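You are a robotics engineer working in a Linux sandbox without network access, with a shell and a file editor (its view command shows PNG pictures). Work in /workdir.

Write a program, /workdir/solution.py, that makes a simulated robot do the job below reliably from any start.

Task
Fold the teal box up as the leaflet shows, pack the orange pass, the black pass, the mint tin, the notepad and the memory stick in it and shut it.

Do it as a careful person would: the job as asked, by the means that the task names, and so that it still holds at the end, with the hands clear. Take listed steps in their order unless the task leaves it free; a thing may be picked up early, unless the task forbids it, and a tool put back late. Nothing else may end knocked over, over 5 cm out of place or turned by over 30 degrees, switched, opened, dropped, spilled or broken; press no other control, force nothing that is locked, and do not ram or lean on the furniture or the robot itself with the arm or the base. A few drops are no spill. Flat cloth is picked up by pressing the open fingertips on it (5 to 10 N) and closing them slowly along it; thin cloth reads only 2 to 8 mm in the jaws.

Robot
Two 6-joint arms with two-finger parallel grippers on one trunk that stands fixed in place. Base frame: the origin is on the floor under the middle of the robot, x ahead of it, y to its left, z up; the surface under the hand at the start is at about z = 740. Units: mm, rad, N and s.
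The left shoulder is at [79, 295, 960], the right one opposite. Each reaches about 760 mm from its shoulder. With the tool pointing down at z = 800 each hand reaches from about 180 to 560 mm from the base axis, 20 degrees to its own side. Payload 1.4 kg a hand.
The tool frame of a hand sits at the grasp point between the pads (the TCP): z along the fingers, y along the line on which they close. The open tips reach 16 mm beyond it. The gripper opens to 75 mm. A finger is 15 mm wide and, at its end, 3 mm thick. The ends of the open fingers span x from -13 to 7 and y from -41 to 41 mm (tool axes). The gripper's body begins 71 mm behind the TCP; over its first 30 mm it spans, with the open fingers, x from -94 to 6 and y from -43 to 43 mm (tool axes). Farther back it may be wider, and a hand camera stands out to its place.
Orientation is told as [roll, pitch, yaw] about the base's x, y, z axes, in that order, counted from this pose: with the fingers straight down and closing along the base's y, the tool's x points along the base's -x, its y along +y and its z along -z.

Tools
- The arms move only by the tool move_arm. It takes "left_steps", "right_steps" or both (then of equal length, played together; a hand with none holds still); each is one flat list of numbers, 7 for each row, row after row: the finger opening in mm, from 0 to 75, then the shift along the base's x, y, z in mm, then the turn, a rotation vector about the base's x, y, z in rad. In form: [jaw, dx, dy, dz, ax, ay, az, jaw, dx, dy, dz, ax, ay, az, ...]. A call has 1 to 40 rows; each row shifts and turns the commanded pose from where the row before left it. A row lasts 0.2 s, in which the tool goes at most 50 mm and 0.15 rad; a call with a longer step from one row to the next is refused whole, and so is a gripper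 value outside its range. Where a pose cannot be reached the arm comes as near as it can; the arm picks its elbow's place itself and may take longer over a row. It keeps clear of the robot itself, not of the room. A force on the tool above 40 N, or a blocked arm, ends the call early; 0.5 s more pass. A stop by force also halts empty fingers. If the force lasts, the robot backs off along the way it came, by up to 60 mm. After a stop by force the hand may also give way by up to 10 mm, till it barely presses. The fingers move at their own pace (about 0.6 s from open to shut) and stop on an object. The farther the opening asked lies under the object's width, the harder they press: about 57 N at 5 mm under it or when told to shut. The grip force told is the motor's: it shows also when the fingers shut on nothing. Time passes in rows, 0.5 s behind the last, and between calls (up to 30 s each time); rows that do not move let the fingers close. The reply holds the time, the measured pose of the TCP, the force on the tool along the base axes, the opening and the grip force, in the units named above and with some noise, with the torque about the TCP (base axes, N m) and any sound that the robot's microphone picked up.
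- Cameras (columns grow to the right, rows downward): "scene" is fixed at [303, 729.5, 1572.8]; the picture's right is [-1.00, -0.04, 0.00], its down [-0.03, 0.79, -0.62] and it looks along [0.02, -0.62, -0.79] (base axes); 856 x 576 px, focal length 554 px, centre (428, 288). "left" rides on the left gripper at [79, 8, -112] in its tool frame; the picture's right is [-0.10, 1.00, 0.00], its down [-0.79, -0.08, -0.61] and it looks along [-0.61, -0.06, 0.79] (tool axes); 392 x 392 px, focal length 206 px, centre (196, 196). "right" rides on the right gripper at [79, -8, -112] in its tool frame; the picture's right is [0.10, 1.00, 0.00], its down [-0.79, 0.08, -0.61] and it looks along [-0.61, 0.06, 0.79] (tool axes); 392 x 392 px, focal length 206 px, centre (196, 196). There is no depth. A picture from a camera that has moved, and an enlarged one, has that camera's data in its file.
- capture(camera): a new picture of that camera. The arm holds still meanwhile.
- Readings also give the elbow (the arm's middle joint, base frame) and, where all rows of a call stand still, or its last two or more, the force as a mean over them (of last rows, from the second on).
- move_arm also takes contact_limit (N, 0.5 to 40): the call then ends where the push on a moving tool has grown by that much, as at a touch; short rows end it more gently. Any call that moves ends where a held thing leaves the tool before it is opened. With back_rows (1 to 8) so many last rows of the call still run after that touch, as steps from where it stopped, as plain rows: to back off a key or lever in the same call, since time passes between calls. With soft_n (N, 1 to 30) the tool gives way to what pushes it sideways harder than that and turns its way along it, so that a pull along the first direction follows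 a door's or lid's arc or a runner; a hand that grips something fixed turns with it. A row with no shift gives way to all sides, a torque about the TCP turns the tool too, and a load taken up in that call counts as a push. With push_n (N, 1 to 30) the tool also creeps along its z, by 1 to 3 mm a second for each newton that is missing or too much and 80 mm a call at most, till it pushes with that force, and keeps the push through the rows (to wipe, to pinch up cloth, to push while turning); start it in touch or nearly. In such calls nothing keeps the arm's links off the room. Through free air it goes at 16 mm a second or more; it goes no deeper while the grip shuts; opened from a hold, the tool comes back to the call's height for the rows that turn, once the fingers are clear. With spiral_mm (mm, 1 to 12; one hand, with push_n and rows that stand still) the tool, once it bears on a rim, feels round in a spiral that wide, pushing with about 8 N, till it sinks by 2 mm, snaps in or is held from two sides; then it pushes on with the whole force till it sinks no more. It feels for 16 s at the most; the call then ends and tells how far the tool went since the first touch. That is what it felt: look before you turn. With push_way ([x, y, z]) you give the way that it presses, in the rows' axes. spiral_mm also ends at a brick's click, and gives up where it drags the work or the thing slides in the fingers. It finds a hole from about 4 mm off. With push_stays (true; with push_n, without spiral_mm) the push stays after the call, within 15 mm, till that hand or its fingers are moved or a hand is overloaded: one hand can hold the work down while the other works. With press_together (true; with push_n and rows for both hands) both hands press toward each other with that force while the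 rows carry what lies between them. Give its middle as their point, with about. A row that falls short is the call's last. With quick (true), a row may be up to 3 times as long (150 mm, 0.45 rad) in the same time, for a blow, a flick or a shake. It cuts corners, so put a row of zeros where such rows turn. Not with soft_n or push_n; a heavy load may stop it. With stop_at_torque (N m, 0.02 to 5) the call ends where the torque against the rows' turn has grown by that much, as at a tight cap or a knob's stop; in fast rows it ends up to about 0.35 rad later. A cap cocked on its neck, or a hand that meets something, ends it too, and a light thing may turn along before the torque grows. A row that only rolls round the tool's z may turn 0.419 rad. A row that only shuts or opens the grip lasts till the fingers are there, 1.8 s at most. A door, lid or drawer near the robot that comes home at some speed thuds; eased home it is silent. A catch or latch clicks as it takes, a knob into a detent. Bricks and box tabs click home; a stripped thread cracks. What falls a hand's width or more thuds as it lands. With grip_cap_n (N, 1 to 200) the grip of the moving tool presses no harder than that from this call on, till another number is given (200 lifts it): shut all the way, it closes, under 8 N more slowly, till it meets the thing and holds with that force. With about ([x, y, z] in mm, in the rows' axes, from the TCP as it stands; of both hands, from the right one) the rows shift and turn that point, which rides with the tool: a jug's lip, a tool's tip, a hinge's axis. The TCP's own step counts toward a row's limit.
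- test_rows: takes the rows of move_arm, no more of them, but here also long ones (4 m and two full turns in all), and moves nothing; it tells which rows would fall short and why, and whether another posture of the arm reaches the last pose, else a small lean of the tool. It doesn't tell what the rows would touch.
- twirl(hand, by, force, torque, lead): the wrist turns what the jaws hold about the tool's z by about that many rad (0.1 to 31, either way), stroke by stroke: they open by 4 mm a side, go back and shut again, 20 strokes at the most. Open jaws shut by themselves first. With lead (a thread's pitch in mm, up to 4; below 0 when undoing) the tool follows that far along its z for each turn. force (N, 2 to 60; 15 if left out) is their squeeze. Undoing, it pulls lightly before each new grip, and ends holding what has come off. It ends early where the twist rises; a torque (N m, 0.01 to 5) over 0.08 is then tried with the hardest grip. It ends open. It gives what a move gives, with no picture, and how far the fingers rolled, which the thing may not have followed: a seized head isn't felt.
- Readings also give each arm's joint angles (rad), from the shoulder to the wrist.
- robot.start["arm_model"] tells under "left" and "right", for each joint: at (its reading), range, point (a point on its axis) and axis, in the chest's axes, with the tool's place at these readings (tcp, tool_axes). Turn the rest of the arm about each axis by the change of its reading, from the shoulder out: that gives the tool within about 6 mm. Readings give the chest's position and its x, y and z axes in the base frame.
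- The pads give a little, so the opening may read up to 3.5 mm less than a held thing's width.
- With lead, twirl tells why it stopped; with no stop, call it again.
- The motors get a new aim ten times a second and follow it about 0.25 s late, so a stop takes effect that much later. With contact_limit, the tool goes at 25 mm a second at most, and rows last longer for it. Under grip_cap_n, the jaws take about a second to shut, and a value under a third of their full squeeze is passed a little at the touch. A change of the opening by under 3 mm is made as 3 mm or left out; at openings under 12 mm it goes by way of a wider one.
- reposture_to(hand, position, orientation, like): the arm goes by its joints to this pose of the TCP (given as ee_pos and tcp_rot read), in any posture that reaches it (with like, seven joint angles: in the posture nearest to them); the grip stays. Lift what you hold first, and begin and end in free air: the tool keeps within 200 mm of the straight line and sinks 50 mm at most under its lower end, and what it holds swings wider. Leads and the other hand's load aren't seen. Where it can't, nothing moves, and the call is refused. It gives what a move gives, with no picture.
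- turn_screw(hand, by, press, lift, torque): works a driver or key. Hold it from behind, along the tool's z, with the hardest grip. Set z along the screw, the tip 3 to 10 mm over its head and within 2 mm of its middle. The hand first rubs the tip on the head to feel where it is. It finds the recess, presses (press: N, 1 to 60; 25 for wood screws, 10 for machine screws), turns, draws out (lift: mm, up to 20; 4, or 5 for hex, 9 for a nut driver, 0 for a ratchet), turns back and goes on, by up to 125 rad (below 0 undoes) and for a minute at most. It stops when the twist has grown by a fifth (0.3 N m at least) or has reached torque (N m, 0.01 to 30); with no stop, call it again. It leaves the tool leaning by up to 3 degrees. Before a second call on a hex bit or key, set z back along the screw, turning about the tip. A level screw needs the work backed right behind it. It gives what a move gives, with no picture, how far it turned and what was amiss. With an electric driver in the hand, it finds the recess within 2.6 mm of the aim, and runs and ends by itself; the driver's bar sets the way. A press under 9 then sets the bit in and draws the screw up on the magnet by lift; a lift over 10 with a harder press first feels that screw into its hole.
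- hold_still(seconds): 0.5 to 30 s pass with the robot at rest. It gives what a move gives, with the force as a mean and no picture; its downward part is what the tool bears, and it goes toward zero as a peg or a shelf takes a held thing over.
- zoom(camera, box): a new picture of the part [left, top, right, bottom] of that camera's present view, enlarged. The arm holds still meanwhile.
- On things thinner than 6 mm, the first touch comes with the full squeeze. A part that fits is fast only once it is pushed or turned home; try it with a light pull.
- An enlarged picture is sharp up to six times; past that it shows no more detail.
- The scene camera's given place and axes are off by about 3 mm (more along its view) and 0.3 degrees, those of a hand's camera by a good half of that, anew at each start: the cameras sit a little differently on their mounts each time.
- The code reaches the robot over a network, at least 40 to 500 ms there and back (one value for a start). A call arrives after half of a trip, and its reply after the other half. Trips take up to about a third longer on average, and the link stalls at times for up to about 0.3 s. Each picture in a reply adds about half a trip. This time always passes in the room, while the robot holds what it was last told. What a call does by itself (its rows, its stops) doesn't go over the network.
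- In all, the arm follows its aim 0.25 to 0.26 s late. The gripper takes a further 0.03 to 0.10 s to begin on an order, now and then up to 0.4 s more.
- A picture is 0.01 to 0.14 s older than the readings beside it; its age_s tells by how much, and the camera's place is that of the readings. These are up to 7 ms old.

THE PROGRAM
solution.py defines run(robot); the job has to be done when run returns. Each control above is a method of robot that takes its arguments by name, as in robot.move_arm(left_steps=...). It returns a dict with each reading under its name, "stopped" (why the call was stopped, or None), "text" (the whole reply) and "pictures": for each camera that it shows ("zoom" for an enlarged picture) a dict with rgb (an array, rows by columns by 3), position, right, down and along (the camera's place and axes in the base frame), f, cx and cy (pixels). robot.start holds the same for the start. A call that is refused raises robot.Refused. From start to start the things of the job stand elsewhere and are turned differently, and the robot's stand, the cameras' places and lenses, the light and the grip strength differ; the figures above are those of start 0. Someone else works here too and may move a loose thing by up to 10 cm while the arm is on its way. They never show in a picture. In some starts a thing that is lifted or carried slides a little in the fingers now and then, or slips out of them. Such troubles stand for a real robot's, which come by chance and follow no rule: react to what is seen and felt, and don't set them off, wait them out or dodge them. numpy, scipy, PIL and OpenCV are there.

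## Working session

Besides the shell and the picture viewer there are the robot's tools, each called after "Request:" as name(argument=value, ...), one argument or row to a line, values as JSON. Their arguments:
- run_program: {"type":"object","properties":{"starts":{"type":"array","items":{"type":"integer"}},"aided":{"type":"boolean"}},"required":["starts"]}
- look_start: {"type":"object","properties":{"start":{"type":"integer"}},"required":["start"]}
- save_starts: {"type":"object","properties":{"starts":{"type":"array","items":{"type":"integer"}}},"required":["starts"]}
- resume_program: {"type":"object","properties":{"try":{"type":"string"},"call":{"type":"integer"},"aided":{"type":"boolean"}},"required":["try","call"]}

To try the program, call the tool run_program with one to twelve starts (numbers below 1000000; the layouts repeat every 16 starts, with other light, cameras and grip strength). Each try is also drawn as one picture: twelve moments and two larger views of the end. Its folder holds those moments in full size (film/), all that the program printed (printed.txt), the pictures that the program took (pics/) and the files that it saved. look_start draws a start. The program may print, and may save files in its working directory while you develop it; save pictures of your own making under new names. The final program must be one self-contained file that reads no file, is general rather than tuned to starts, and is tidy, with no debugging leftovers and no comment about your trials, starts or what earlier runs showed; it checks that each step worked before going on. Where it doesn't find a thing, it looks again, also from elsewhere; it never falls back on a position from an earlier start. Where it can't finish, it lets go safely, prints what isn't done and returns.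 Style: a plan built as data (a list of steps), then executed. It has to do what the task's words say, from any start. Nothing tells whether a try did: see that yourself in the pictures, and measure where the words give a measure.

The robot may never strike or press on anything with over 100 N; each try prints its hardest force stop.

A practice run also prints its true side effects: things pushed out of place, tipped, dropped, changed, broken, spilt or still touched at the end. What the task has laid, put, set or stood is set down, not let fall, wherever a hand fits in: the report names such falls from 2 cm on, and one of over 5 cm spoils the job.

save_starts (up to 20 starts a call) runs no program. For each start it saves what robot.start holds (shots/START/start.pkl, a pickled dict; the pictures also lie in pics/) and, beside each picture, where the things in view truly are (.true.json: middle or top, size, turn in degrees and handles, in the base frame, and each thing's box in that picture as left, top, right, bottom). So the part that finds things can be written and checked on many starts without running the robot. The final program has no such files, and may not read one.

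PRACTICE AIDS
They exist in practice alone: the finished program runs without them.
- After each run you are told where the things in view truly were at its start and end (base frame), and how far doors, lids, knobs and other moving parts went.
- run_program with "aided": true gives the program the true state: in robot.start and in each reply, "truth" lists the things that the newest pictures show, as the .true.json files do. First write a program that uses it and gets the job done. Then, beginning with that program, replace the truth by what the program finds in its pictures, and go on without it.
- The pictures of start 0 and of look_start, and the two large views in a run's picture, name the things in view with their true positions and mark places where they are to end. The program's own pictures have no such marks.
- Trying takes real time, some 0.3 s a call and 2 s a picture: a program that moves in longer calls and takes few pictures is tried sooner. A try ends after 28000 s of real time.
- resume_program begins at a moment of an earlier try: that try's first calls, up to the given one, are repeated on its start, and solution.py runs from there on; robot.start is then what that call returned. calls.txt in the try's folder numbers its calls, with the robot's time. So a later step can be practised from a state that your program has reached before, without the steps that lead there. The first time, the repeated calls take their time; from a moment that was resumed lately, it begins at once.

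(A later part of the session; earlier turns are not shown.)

```bash
cd /workdir && ls -la dev && wc -l dev/*.py
```

```text
total 200
drwxr-xr-x  2 agent agent  4096 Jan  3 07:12 .
drwxr-xr-x 10 agent agent  4096 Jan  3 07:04 ..
-rw-r--r--  1 agent agent 10413 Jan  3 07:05 arms.py
-rw-r--r--  1 agent agent  4069 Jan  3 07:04 box.py
-rw-r--r--  1 agent agent   185 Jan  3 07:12 build.sh
-rw-r--r--  1 agent agent   852 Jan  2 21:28 calls.py
-rw-r--r--  1 agent agent  2304 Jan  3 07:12 dry.py
-rw-r--r--  1 agent agent   122 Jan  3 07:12 exp.py
-rw-r--r--  1 agent agent  2123 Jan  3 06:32 exp_070_tuck.py
-rw-r--r--  1 agent agent 12402 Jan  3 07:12 eyes.py
-rw-r--r--  1 agent agent  5733 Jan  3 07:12 geo.py
-rw-r--r--  1 agent agent  5979 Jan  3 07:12 harness.py
-rw-r--r--  1 agent agent  1498 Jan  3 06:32 lay.py
-rw-r--r--  1 agent agent    76 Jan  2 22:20 lg.sh
-rw-r--r--  1 agent agent   962 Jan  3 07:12 load.py
-rw-r--r--  1 agent agent  8284 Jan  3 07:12 look.py
-rw-r--r--  1 agent agent  1620 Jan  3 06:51 maps.py
-rw-r--r--  1 agent agent  9956 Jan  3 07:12 moves.py
-rw-r--r--  1 agent agent   762 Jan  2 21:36 pics.py
-rw-r--r--  1 agent agent  6724 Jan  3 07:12 room.py
-rw-r--r--  1 agent agent   253 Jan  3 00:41 setmain.py
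-rw-r--r--  1 agent agent  5087 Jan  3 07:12 survey.py
-rw-r--r--  1 agent agent   985 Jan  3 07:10 t.py
-rw-r--r--  1 agent agent  4586 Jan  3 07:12 things.py
-rw-r--r--  1 agent agent  1312 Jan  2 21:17 tools.py
-rw-r--r--  1 agent agent  3307 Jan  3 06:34 vt.py
-rw-r--r--  1 agent agent  7168 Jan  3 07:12 ways.py
-rw-r--r--  1 agent agent 31126 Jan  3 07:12 work.py
   217 dev/arms.py
    86 dev/box.py
    14 dev/calls.py
    35 dev/dry.py
     6 dev/exp.py
    44 dev/exp_070_tuck.py
   214 dev/eyes.py
   179 dev/geo.py
   101 dev/harness.py
    24 dev/lay.py
    18 dev/load.py
   161 dev/look.py
    14 dev/maps.py
   183 dev/moves.py
    13 dev/pics.py
   120 dev/room.py
     5 dev/setmain.py
    93 dev/survey.py
    16 dev/t.py
    74 dev/things.py
    17 dev/tools.py
    52 dev/vt.py
   135 dev/ways.py
   566 dev/work.py
  2387 total
```

```bash
cd /workdir/dev && cat build.sh geo.py arms.py box.py room.py
```

```text
cd /workdir/dev; cat geo.py arms.py box.py room.py moves.py eyes.py survey.py things.py look.py ways.py work.py harness.py exp.py > ../solution.py; python3 -m py_compile ../solution.py
import copy
import itertools
import re
from dataclasses import dataclass
from typing import NamedTuple

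import numpy as np
import cv2
from numpy.lib.stride_tricks import sliding_window_view
from scipy.optimize import least_squares
from scipy.spatial.distance import cdist
from scipy.spatial.transform import Rotation

HANDS = ("left", "right")
TABLE = 740.0
CARD = 3.0
DOWN = np.diag([-1.0, 1.0, -1.0])
TIP = np.array([0, 0, 16.0])
UP = np.array([0, 0, 1.0])
FREE = np.zeros(3)


# ---------------------------------------------------------------- geometry

def vec(*a):
    return np.array(a, float)


def unit(a):
    return np.asarray(a, float) / np.maximum(np.linalg.norm(a, axis=-1, keepdims=True), 1e-9)


def dot(a, b):
    return (a * b).sum(-1)


def grid(*values):
    return list(itertools.product(*values))


def score_of(option):
    return option[0]


def rot(v):
    return cv2.Rodrigues(np.asarray(v, float).reshape(3, 1))[0]


def rotvec(r):
    return Rotation.from_matrix(r).as_rotvec()


def pose(p=(0, 0, 0), r=None):
    t = np.eye(4)
    t[:3, 3] = p
    if r is not None:
        t[:3, :3] = r
    return t


def inv(t):
    return pose(-t[:3, :3].T @ t[:3, 3], t[:3, :3].T)


def put(t, p):
    return np.asarray(p, float) @ t[:3, :3].T + t[:3, 3]


def turn(point, axis, angle):
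    r = rot(np.asarray(axis, float) * angle)
    return pose(point - r @ np.asarray(point, float), r)


def flat_pose(x, y, yaw):
    return pose((x, y, TABLE), rot((0, 0, yaw)))


def yaw_of(t):
    return np.arctan2(t[1, 0], t[0, 0])


def wrap(a):
    return (a + np.pi) % (2 * np.pi) - np.pi


def gap(a, b):
    """The shift and the turn that lead from pose a to pose b."""
    return np.r_[b[:3, 3] - a[:3, 3], rotvec(b[:3, :3] @ a[:3, :3].T)]


def distance(a, b, radius=150):
    """How far apart two poses are, for a thing of some radius."""
    return np.linalg.norm(gap(a, b) * (1, 1, 1, radius, radius, radius))


def moved(t, d):
    return pose(t[:3, 3] + d[:3], rot(d[3:]) @ t[:3, :3])


def reading(reply, hand):
    r = Rotation.from_euler("xyz", reply[hand + "_tcp_rot"]).as_matrix()
    return pose(reply[hand + "_ee_pos"], r @ DOWN)


class Chain:
    """The six joints of one arm."""

    USED = [0, 1, 3, 4, 5, 6]

    def __init__(self, model):
        self.at = np.array(model["at"])[self.USED]
        self.range = np.array(model["range"])[self.USED]
        self.points = np.array(model["point"])[self.USED] + (0, 0, 960)
        self.axes = np.array([unit(model["axis"][j]) for j in self.USED])
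        u, _, vt = np.linalg.svd(np.array(model["tool_axes"]).T)
        self.tool = pose(np.array(model["tcp"]) + (0, 0, 960), u @ vt)
        self.twists = [(turn(p, a, np.pi / 2) - turn(p, a, -np.pi / 2)) / 2 for p, a in zip(self.points, self.axes)]

    def forward(self, q):
        """The tool's pose, and each joint's point and axis."""
        t, points, axes = np.eye(4), [], []
        for p, a, twist, d in zip(self.points, self.axes, self.twists, np.moveaxis(q - self.at, -1, 0)[..., None, None]):
            t = t + t @ (np.sin(d) * twist + (1 - np.cos(d)) * (twist @ twist))
            points.append(t[..., :3, :3] @ p + t[..., :3, 3])
            axes.append(t[..., :3, :3] @ a)
        return t @ self.tool, np.stack(points, -2), np.stack(axes, -2)

    def solve(self, goal, q):
        """The joint angles for a pose, found from q on, and the miss in mm."""
        q = np.array(q, float)
        for _ in range(40):
            t, points, axes = self.forward(q)
            miss = gap(t, goal) * (1, 1, 1, 200, 200, 200)
            if np.linalg.norm(miss) < 0.05:
                break
            jac = np.c_[np.cross(axes, t[:3, 3] - points), 200 * axes].T
            step = np.linalg.solve(jac.T @ jac + 25 * np.eye(6), jac.T @ miss)
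            q = np.clip(q + step / max(1, np.abs(step).max() / 0.4), *self.range.T)
        return q, np.linalg.norm(miss)


# ---------------------------------------------------------------- pictures

class View:
    """A picture with the pose and the lens of its camera."""

    def __init__(self, picture):
        rgb = np.asarray(picture["rgb"])[..., :3].astype(np.float32)
        some = rgb[::4, ::4].reshape(-1, 3) + 1
        white = np.average(some, 0, some.min(1) ** 3 * (some.min(1) > 0.6 * some.max(1)) * (some.max(1) < 250) + 1e-3)
        self.rgb = rgb * (180 / white).astype(np.float32)
        u, _, vt = np.linalg.svd(np.c_[picture["right"], picture["down"], picture["along"]])
        self.pose = pose(picture["position"], u @ vt)
        self.f = picture["f"]
        self.centre = vec(picture["cx"], picture["cy"]) - 0.5
        r, g, b = cv2.split(self.rgb)
        self.tint = (g + b) / 2 - r
        r, g, b = cv2.split(cv2.GaussianBlur(self.rgb, (0, 0), 0.8))
        self.teal = ((np.minimum(g, b) - r > 0.25 * g + 3) & (b > 0.8 * g) & (b < 1.35 * g)).astype(np.float32)
        self.red, self.warmth = r, r / (g + b + 12)
        self.hidden = np.zeros(r.shape, np.float32)

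    def project(self, points, camera=None):
        p = put(inv(self.pose if camera is None else camera), points)
        return self.centre + self.f * p[..., :2] / np.maximum(p[..., 2:], 1.0)

    def inside(self, px, margin=1):
        h, w = self.tint.shape
        return (px > margin).all(-1) & (px[..., 0] < w - 1 - margin) & (px[..., 1] < h - 1 - margin)


def sample(image, px):
    px = np.clip(px, -10, 3000).astype(np.float32)
    shape = px.shape[:-1]
    if not px.size:
        return np.zeros(shape + image.shape[2:])
    px = px.reshape(-1, shape[-1] if len(shape) > 1 else 1, 2)
    out = cv2.remap(image.astype(np.float32, copy=False), px[..., 0], px[..., 1], cv2.INTER_LINEAR)
    return out.reshape(shape + image.shape[2:])

# ---------------------------------------------------------------- arms

class Arm:
    """One arm: what it was told, what it reads, and how it truly stands for a reading."""

    MASSES = (1.2, 0.9, 0.45, 0.4, 0.6)
    STIFFNESS = vec(80, 80, 80, 15, 15, 15)
    FRICTION = np.radians([0.17, 0.42, 0.42, 0.27, 0.25, 0.28])
    SAG = np.radians([0, 0.07, 0.04, 0.43, 0.7, 0.05])
    PLAY_LOADED = np.radians([0, 0, 0, 0.12, 0.06, 0.06])
    PLAY_MOVED = np.radians([-0.12, -0.02, -0.02, -0.01, -0.05, -0.04])
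    # joint zeros, shift and lean of the shoulder, shift and turn of the camera, more sag in joints 2 to 4
    USUAL = np.r_[np.zeros(10), -0.017, np.zeros(10)]
    SPREAD = np.r_[0.012, 0.015, 0.015, 0.05, 0.035, 0.04, 14, 9, 2.5, 0.003, 0.006, 0.004,
                   1.2, 1.5, 2.0, 0.002, 0.002, 0.002, 0.0004, 0.001, 0.002]

    def __init__(self, hand, start):
        self.hand = hand
        self.side = 1 if hand == "left" else -1
        self.chain = Chain(start["arm_model"][hand])
        self.errors = self.USUAL.copy()
        self.q = self.chain.at
        self.way = np.zeros(6)
        self.note(start)
        self.told, self.jaw = self.read, 75.0
        self.push, self.contact, self.aim = FREE, TIP, None
        self.goal = self.now()
        self.trim = np.zeros(6)

    def note(self, reply):
        q = np.array(reply[self.hand + "_joint angles"])[Chain.USED]
        self.way = np.where(np.abs(q - self.q) > 0.006, np.sign(q - self.q), self.way)
        self.q, self.read = q, reading(reply, self.hand)
        self.force = np.array(reply[self.hand + "_contact_force"])
        self.width = reply[self.hand + "_grip_width"]

    def load(self, q):
        """The torque of the arm's own weight on each joint."""
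        t, p, axes = self.chain.forward(q)
        centres = np.array([*(p[1:4] + p[2:5]) / 2, p[5], put(t, (-40, 0, -90))])
        weights = np.outer(self.MASSES, (0, 0, -0.0098))
        return np.r_[0, [axes[j] @ np.cross(centres[j - 1:] - p[j], weights[j - 1:]).sum(0) for j in range(1, 6)]]

    def effort(self, q, push):
        """The torque that each joint needs for a push of the fingertips."""
        t, p, axes = self.chain.forward(q)
        return dot(np.cross(axes, (t[..., :3, :3] @ self.contact + t[..., :3, 3])[..., None, :] - p), push[..., None, :]) / 1000

    def bent(self, q, load, way, errors):
        """The tool's true pose at these joint readings."""
        q = q + errors[:6] + (self.SAG + np.r_[0, errors[18:21], 0, 0]) * load
        q = q + self.PLAY_LOADED * np.tanh(load / 0.05) + self.PLAY_MOVED * way
        foot = self.chain.points[0]
        return pose(foot + errors[6:9], rot(errors[9:12])) @ pose(-foot) @ self.chain.forward(q)[0]

    def stance(self):
        """All that is needed to tell the present true pose under any errors."""
        return self.q, self.load(self.q) - self.effort(self.q, self.push), self.way, inv(self.chain.forward(self.q)[0]) @ self.read

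    def now(self):
        q, load, way, rest = self.stance()
        return self.bent(q, load, way, self.errors) @ rest

    def camera(self, stance, mount, errors):
        q, load, way, rest = stance
        return self.bent(q, load, way, errors) @ rest @ pose(errors[12:15], rot(errors[15:18])) @ mount

    def order(self, goal, push, aim):
        """The pose to command for a true pose and a push. An aim is the joint angles meant and the way they last went."""
        q, way = aim
        told = self.chain.forward(q)[0]
        for _ in range(3):
            told = moved(told, gap(self.bent(q, self.load(q) - self.effort(q, push), way, self.errors), goal))
            q, miss = self.chain.solve(told, q)
            if miss > 10:
                break
        way = np.clip(way + (q - aim[0]) / 0.002, -1, 1)
        if miss < 1:
            told = self.chain.forward(q + self.effort(q, push) / self.STIFFNESS + self.FRICTION * way)[0]
        return told, (q, way)

    def state(self):
        return self.told, self.goal, self.push, self.jaw

    def plan(self, points):
        """The states after each row of a move through these points."""
        states = [self.state()]
        self.aim = self.aim or (self.q, self.way)
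        for point in points:
            _, last, before, jaw = states[-1]
            jaw = jaw if point.jaw is None else float(np.clip(point.jaw, 0, 75))
            steps = between(last, point.pose, point.pace, 0.14, np.linalg.norm(point.push - before) / min(point.pace / 2, 4))
            for k, goal in enumerate(steps):
                push = before + (point.push - before) * (k + 1) / len(steps)
                order, self.aim = self.order(moved(goal, self.trim), push, self.aim)
                states += [(step, goal, push, jaw) for step in between(states[-1][0], order, 48, 0.148)]
        return states[1:]


def between(a, b, mm, rad, least=1):
    """Evenly spaced poses after a, up to b."""
    d = gap(a, b)
    n = int(max(1, np.ceil(least), np.ceil(np.linalg.norm(d[:3]) / mm), np.ceil(np.linalg.norm(d[3:]) / rad)))
    return [moved(a, d * (k + 1) / n) for k in range(n)]


class Point(NamedTuple):
    """A pose of a hand, its push there, its pace toward it (mm a row), the box then, the way that matters, and the jaws."""
    pose: np.ndarray
    push: np.ndarray = FREE
    pace: float = 15.0
    box: object = None
    way: np.ndarray = FREE
    jaw: float = None

    def placed(self, move):
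        return self._replace(pose=move @ self.pose, push=move[:3, :3] @ self.push, way=move[:3, :3] @ self.way)

    def shifted(self, shift, pace=None):
        return self._replace(pose=pose(shift) @ self.pose, pace=pace or self.pace)

    def clear(self, shift, pace=15.0):
        return self._replace(pose=pose(shift) @ self.pose, push=FREE, pace=pace)

    def hover(self, height=72.0):
        return self.clear(UP * max(TABLE + height - put(self.pose, TIP)[2], 10), 25.0)

    def landing(self):
        return [self.clear(9 * UP), self.clear(FREE, 3), self]

    def lifting(self):
        return [self.clear(FREE, 8), self.clear(9 * UP)]


class Body:
    """Moves both arms through true poses and takes pictures."""

    def __init__(self, robot):
        self.robot = robot
        self.arm = {hand: Arm(hand, robot.start) for hand in HANDS}
        self.reply = robot.start
        self.heard = ""
        self.scene = np.eye(4)

    def move(self, paths, **options):
        """Takes each hand through its list of points. Returns why it was stopped, or None."""
        plans = {hand: self.arm[hand].plan(path) for hand, path in paths.items()}
        while any(plans.values()):
            count = min(max(map(len, plans.values())), 40)
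            chunks = {hand: ([self.arm[hand].state()] + plan)[:count + 1] for hand, plan in plans.items()}
            chunks = {hand: (chunk + chunk[-1:] * count)[:count + 1] for hand, chunk in chunks.items()}
            before = {hand: [arm.state()] * (count + 1) for hand, arm in self.arm.items()}
            self.take(self.robot.move_arm(**options, **{
                hand + "_steps": [round(float(x), 5) for a, b in zip(chunk, chunk[1:]) for x in (b[3], *gap(a[0], b[0]))]
                for hand, chunk in chunks.items()}))
            stopped, text = self.reply["stopped"], self.reply["text"]
            row = re.search(r"row (\d+)", stopped or "")
            row = int(row[1]) if row else count
            for hand, chunk in (before | chunks).items():
                short = re.search(hand + r" hand out of reach.*?row (\d+)", text)
                arm = self.arm[hand]
                arm.told, arm.goal, arm.push, arm.jaw = chunk[min(int(short[1]) - 1 if short else row, row, count)]
            if stopped and "left the tool" in stopped:
                say("LEFT", row, count)
                for hand, arm in self.arm.items():
                    wanted = arm.state()
                    self.anchor(hand)
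                    plans[hand] = [(step, *wanted[1:]) for step in between(arm.told, wanted[0], 10, 0.1)] + plans.get(hand, [])[row:]
            elif stopped or "out of reach" in text:
                say("STOP", stopped, [l[:5]+l[l.find("can:")+4:] for l in text.split("\n") if "out of reach" in l])
                for arm in self.arm.values() if stopped else ():
                    arm.told, arm.goal, arm.trim, arm.push, arm.aim = arm.read, arm.now(), np.zeros(6), FREE, None
                return stopped or "out of reach"
            else:
                plans = {hand: plan[count:] for hand, plan in plans.items()}
        return None

    def take(self, reply):
        self.reply = reply
        self.heard += " ".join(line for line in reply["text"].split("\n") if "sound" in line or "heard" in line)
        for arm in self.arm.values():
            arm.note(reply)

    def wait(self, seconds):
        self.take(self.robot.hold_still(seconds=seconds))

    def anchor(self, hand):
        """Makes sure of the commanded pose, by giving it outright."""
        arm = self.arm[hand]
        told = arm.read
        self.take(self.robot.reposture_to(hand=hand, position=told[:3, 3].tolist(), like=self.reply[hand + "_joint angles"],
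                                          orientation=Rotation.from_matrix(told[:3, :3] @ DOWN).as_euler("xyz").tolist()))
        arm.told, arm.goal, arm.push, arm.aim = told, arm.now(), FREE, None

    def look(self, camera, box=None):
        """A picture with its camera's true pose."""
        reply = self.robot.capture(camera=camera) if box is None else self.robot.zoom(camera=camera, box=box)
        view = View(reply["pictures"][camera if box is None else "zoom"])
        if camera == "scene":
            view.pose = self.scene @ view.pose
        else:
            arm = self.arm[camera]
            view.stance, view.mount = arm.stance(), inv(arm.read) @ view.pose
            view.pose = arm.camera(view.stance, view.mount, arm.errors)
        return view


def tool(yaw, lean=0.0, toward=0.0):
    """The tool turned by yaw from straight down, its fingers then swung by lean toward a compass direction (degrees)."""
    yaw, lean, toward = np.radians([yaw, lean, toward])
    return rot(lean * vec(np.sin(toward), -np.cos(toward), 0)) @ rot((0, 0, yaw)) @ DOWN


def at(point, r, tip=(0, 0, 16)):
    """The tool's pose that puts a point of the tool at a point of the room."""
    return pose(np.asarray(point, float) - r @ np.asarray(tip, float), r)

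# ---------------------------------------------------------------- the box

def _mirrored(half):
    return half + [(x, -y) for x, y in half[::-1]]


_SIDE = _mirrored([(0, 88.3), (52.5, 88.3)])
_EAR = [(0, 23.8), (59.4, 23.8), (59.4, -14), (39.2, -23.8), (0, -23.8)]
_WING = [(0, 80), (10, 77.7), (19.5, 71.7), (27, 62.7), (36, 47.2), (44.2, 32.2), (44.2, -61.5), (0, -78.5)]
_flip = lambda outline: [(x, -y) for x, y in outline[::-1]]
# Each panel: its parent, the middle of its crease and its heading in the parent's axes, and its outline in its own
# axes (x away from the crease, z toward the inside of the box).
PANELS = {
    "floor": (None, (0, 0), 0, _mirrored([(-106.6, 91.6), (106.6, 91.6)])),
    "left side": ("floor", (-106.6, 0), 180, _SIDE),
    "right side": ("floor", (106.6, 0), 0, _SIDE),
    "left front ear": ("left side", (26.7, 88.3), 90, _EAR),
    "right front ear": ("right side", (26.7, -88.3), -90, _flip(_EAR)),
    "left back ear": ("left side", (26.7, -88.3), -90, _flip(_EAR)),
    "right back ear": ("right side", (26.7, 88.3), 90, _EAR),
    "front wall": ("floor", (0, -91.6), -90, _mirrored([(0, 108), (53.4, 108)])),
    "wall top": ("front wall", (53.4, 0), 0, _mirrored([(0, 103.5), (6.7, 103.5)])),
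    "inner wall": ("wall top", (6.7, 0), 0, _mirrored([(0, 103.5), (50.3, 100.3)])),
    "back wall": ("floor", (0, 91.7), 90, _mirrored([(0, 108), (52.8, 108)])),
    "lid": ("back wall", (52.8, 0), 0, _mirrored([(0, 102), (173.2, 102)])),
    "left lid wing": ("lid", (86.7, 102), 90, _WING),
    "right lid wing": ("lid", (86.7, -102), -90, _flip(_WING)),
    "lid flap": ("lid", (173.2, 0), 0, _mirrored([(0, 97.3), (43.8, 85.2)])),
}
NAMES = list(PANELS)
BOUNDS = np.array([[[*np.min(p[3], 0), -CARD / 2], [*np.max(p[3], 0), CARD / 2]] for p in PANELS.values()])
LENGTH = dict(zip(NAMES, BOUNDS[:, 1, 0]))
CORNERS = np.array([np.resize([(x, y, z) for x, y in panel[3] for z in (-1, 1)], (16, 3)) for panel in PANELS.values()])
HOME = flat_pose(0, 0, 0)


class Box:
    """Where the box stands, and how far each crease is folded (degrees)."""

    def __init__(self, frame, angles=None):
        self.frame = frame
        self.angles = dict.fromkeys(NAMES, 0.0) | (angles or {})
        self.creases, self.poses = {}, {}
        for name, (parent, (x, y), heading, _) in PANELS.items():
            base = self.poses[parent] if parent else frame @ pose((0, 0, CARD / 2))
            self.creases[name] = base @ pose((x, y, 0), rot((0, 0, np.radians(heading))))
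            self.poses[name] = self.creases[name] @ pose(r=rot((0, -np.radians(self.angles[name]), 0)))
        self.stack = np.array(list(self.poses.values()))
        self.known = {}

    def folded(self, angles):
        angles = self.angles | angles
        key = tuple(angles.values())
            self.known[key] = Box(self.frame, angles)

    def local(self, points):
        """Each point in each panel's axes."""
        r = self.stack[:, :3, :3]
        return (points @ np.hstack(r)).reshape(*points.shape[:-1], -1, 3) - np.einsum("pj,pjk->pk", self.stack[:, :3, 3], r)

    def corners(self):
        return CORNERS @ np.swapaxes(self.stack[:, :3, :3], 1, 2) + self.stack[:, None, :3, 3]

    def distances(self, points):
        """From each point to each panel."""
        beyond = np.maximum(np.abs(self.local(points) - BOUNDS.mean(1)) - np.ptp(BOUNDS, axis=1) / 2, 0)
        return np.sqrt(np.einsum("...k,...k", beyond, beyond))


def rest_after(peak):
    """The angle to which a crease springs back."""
    return np.interp(peak, (14, 130, 150, 170), (0, 69.5, 84, 92))


def moment(box, name, angle):
    """What it takes (N mm) to hold a crease at an angle."""
    low, high = BOUNDS[NAMES.index(name), :, 1]
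    return 0.023 * (high - low) * (angle - max(box.angles[name], rest_after(angle)))


def sprung(box, loaded):
    """The box after a load is gone."""
    return box.folded({name: max(box.angles[name], rest_after(angle)) for name, angle in loaded.angles.items()})

# ---------------------------------------------------------------- keeping clear

SIZES = {"orange pass": (64, 94, 15), "black pass": (64, 94, 15), "mint tin": (61, 47, 19), "notepad": (51, 38, 18),
         "memory stick": (70, 30, 18), "leaflet": (6, 440, 320)}
FINGER_BALLS = np.array([(x, z, r) for z, r, xs in ((13, 2.5, (-3, 3)), (3, 3, (-11, -4, 3)), (-10, 5, (-23, -10, 2)),
                         (-25, 8, (-36, -18, 0)), (-42, 11, (-55, -30, -4)), (-55, 14, (-88, -62, -35, -7))) for x in xs])
HAND_BALLS = np.array([(x, y, -74, 17) for x in (-81, -43, -5) for y in (-52, -18, 18, 52)]
                      + [(-44.5, 0, z, 32) for z in (-105, -140, -175)] + [(-85, 0, -100, 14)]
                      + [(x, 0, -125, 9) for x in (0, 25, 50)] + [(84, 0, -122, 24)])
FINGERS = 2 * len(FINGER_BALLS)
BALLS = np.array([(x, side * r, z) for side in (1, -1) for x, z, r in FINGER_BALLS] + list(HAND_BALLS[:, :3]))
OPENING = np.outer(np.sign(BALLS[:, 1]) * (np.arange(len(BALLS)) < FINGERS), (0, 0.5, 0))
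RADII = np.r_[FINGER_BALLS[:, 2], FINGER_BALLS[:, 2], HAND_BALLS[:, 3], 38, 42, [36] * 5, 48]
AMPLE = np.where(RADII < 10, 6.0, 14.0)
OUTERMOST = FINGERS + np.array([0, 3, 8, 11, 12, 14, 19, 20, 21])
# The closed fingers' edges: x and half thickness at each z of the tool.
_Z = np.arange(16, -56, -2.0)
FINGER_EDGES = np.array([(x, side * np.interp(-z, (-16, 0, 15, 40, 55), (3, 6, 12, 22, 30)), z) for z in _Z for side in (-1, 1)
                         for x in (6.5, -np.interp(-z, (-16, 0, 20, 40, 55), (6, 18, 38, 60, 100)))])


def posture(arm, poses):
    """For true poses: the joint angles, how far they lie inside their ranges, and the elbow, wrist joint and wrist."""
    r = poses[..., :3, :3]
    wrist = poses[..., :3, 3] - r @ vec(44.1, 0, 166.3)
    d = wrist - vec(60, 300 * arm.side, 960) - arm.errors[6:9]
    bearing = np.arctan2(d[..., 1], d[..., 0])
    out = np.stack([np.cos(bearing), np.sin(bearing), 0 * bearing], -1)
    across = (np.cross((0, 0, 1), out)[..., None, :] @ r)[..., 0, :]
    pitch = np.arctan2((out * r[..., 2]).sum(-1), r[..., 2, 2]) % (2 * np.pi)
    x, z = np.hypot(d[..., 0], d[..., 1]) - 20 - 74 * np.sin(pitch), d[..., 2] - 74 * np.cos(pitch)
    fold = (x ** 2 + z ** 2 - 264 ** 2 - 252.2 ** 2) / (2 * 264 * 252.2)
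    bend = np.arccos(np.clip(fold, -1, 1))
    upper = np.arctan2(x, z) - np.arctan2(252.2 * np.sin(bend), 264 + 252.2 * np.cos(bend))
    q = np.stack([-arm.side * bearing, upper, bend + 0.24, pitch - upper - bend - 0.24,
                  np.pi / 2 + arm.side * np.arcsin(across[..., 2]), -arm.side * np.arctan2(across[..., 0], across[..., 1])], -1)
    low, high = arm.chain.range.T
    inside = np.minimum(q - arm.errors[:6] - low, high - q + arm.errors[:6]).min(-1)
    inside = np.minimum(inside, np.where(fold < 1, bend - 0.45, 0.55 - fold))
    along = lambda angle: out * np.sin(angle)[..., None] + vec(0, 0, 1) * np.cos(angle)[..., None]
    joint = wrist - 74 * along(pitch)
    return q, inside, (joint - 252.2 * along(upper + bend), joint, wrist, along(pitch + np.pi / 2))


def hand_balls(poses, jaws):
    """The middles of balls that fill the hand."""
    local = BALLS + np.asarray(jaws, float)[..., None, None] * OPENING
    return poses[..., None, :3, 3] + local @ np.swapaxes(poses[..., :3, :3], -1, -2)


def balls(arm, poses, jaws):
    """The same for the hand and the forearm, and how far the joints lie inside their ranges."""
    _, inside, (elbow, joint, wrist, normal) = posture(arm, poses)
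    links = [wrist - 45 * normal] + [joint + (elbow - joint) * k / 6 for k in range(7)]
    return np.concatenate([hand_balls(poses, jaws), np.stack(links, -2)], -2), inside


def ordered(arm, poses, pushes, jaws):
    """The balls where the controller takes the hand to be: it sees the command, which lies beyond a pushing hand."""
    q = posture(arm, poses)[0] - arm.errors[:6]
    return balls(arm, arm.chain.forward(q + arm.effort(q, pushes) / Arm.STIFFNESS)[0], jaws)


def apart(a, b, some=slice(None)):
    """For each pose of one hand's balls and each of the other's, the least gap between them."""
    radii = RADII[some]
    gaps = cdist(a[..., some, :].reshape(-1, 3), b[..., some, :].reshape(-1, 3))
    gaps = gaps.reshape(len(gaps) // len(radii), len(radii), -1, len(radii))
    return ((gaps - radii[:, None, None]).min(1) - radii).min(-1)


def off_stand(centres):
    """The gaps between a hand's balls and the robot's stand."""
    x, z = np.maximum(centres[..., 0] - 140, 0), np.maximum(centres[..., 2] - 880, 0)
    return np.sqrt(x * x + z * z) - 18 - RADII[:centres.shape[-2]]


def off_block(points, frame, size):
    """The distances of points from a block that stands on a frame."""
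    beyond = np.maximum(np.abs(put(inv(frame), points) - (0, 0, size[2] / 2)) - np.divide(size, 2), 0)
    return np.sqrt(dot(beyond, beyond))


def footprint(name, frame):
    """Points all over a thing's underside."""
    return put(frame, np.array(grid(*[np.linspace(-0.5, 0.5, int(size / 25) + 2) for size in SIZES[name][:2]], [0])) * SIZES[name])


def box_room(centres, box, touched=()):
    """The room that the box leaves a hand: 1 is ample, below 0 they touch. Touched names what its fingers are meant to meet."""
    count = centres.shape[-2]
    gaps = box.distances(centres) - RADII[:count, None]
    gaps[..., :len(BALLS) if "palm" in touched else FINGERS, [name in touched for name in NAMES]] = np.inf
    return (gaps.min(-1) / AMPLE[:count]).min(-1)


class Room:
    """The box, the other things, and the x from which on there is sure to be table."""

    def __init__(self, box):
        self.box = box
        self.edge = 0.0
        self.things = {}

    def in_the_way(self, boxes):
        """The loose things that the box would come near in any of these states."""
        return [name for name, frame in self.things.items() if name != "leaflet" and frame[2, 3] == TABLE
                and min(box.distances(footprint(name, frame)).min() for box in boxes) < 14]

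    def score(self, centres, inside, touched=()):
        """The room that all but the box leaves a hand."""
        x, y, z = np.moveaxis(centres, -1, 0)
        shoulder = np.sqrt((x - 60) ** 2 + (np.abs(y) - 300) ** 2 + np.maximum(np.abs(z - 950) - 50, 0) ** 2) - 55
        gaps = np.where(RADII < 6 * bool(touched), 99, z - TABLE)
        for name in self.things.keys() - set(touched):
            near = x > 480 if name == "leaflet" else z < TABLE + 65
            gaps[near] = np.minimum(gaps[near], off_block(centres[near], self.things[name], SIZES[name]))
        room = np.minimum(np.minimum(off_stand(centres) / 25, (shoulder - RADII) / 45), (gaps - RADII) / AMPLE)
        return np.minimum(room.min(-1), inside / 0.3)
```

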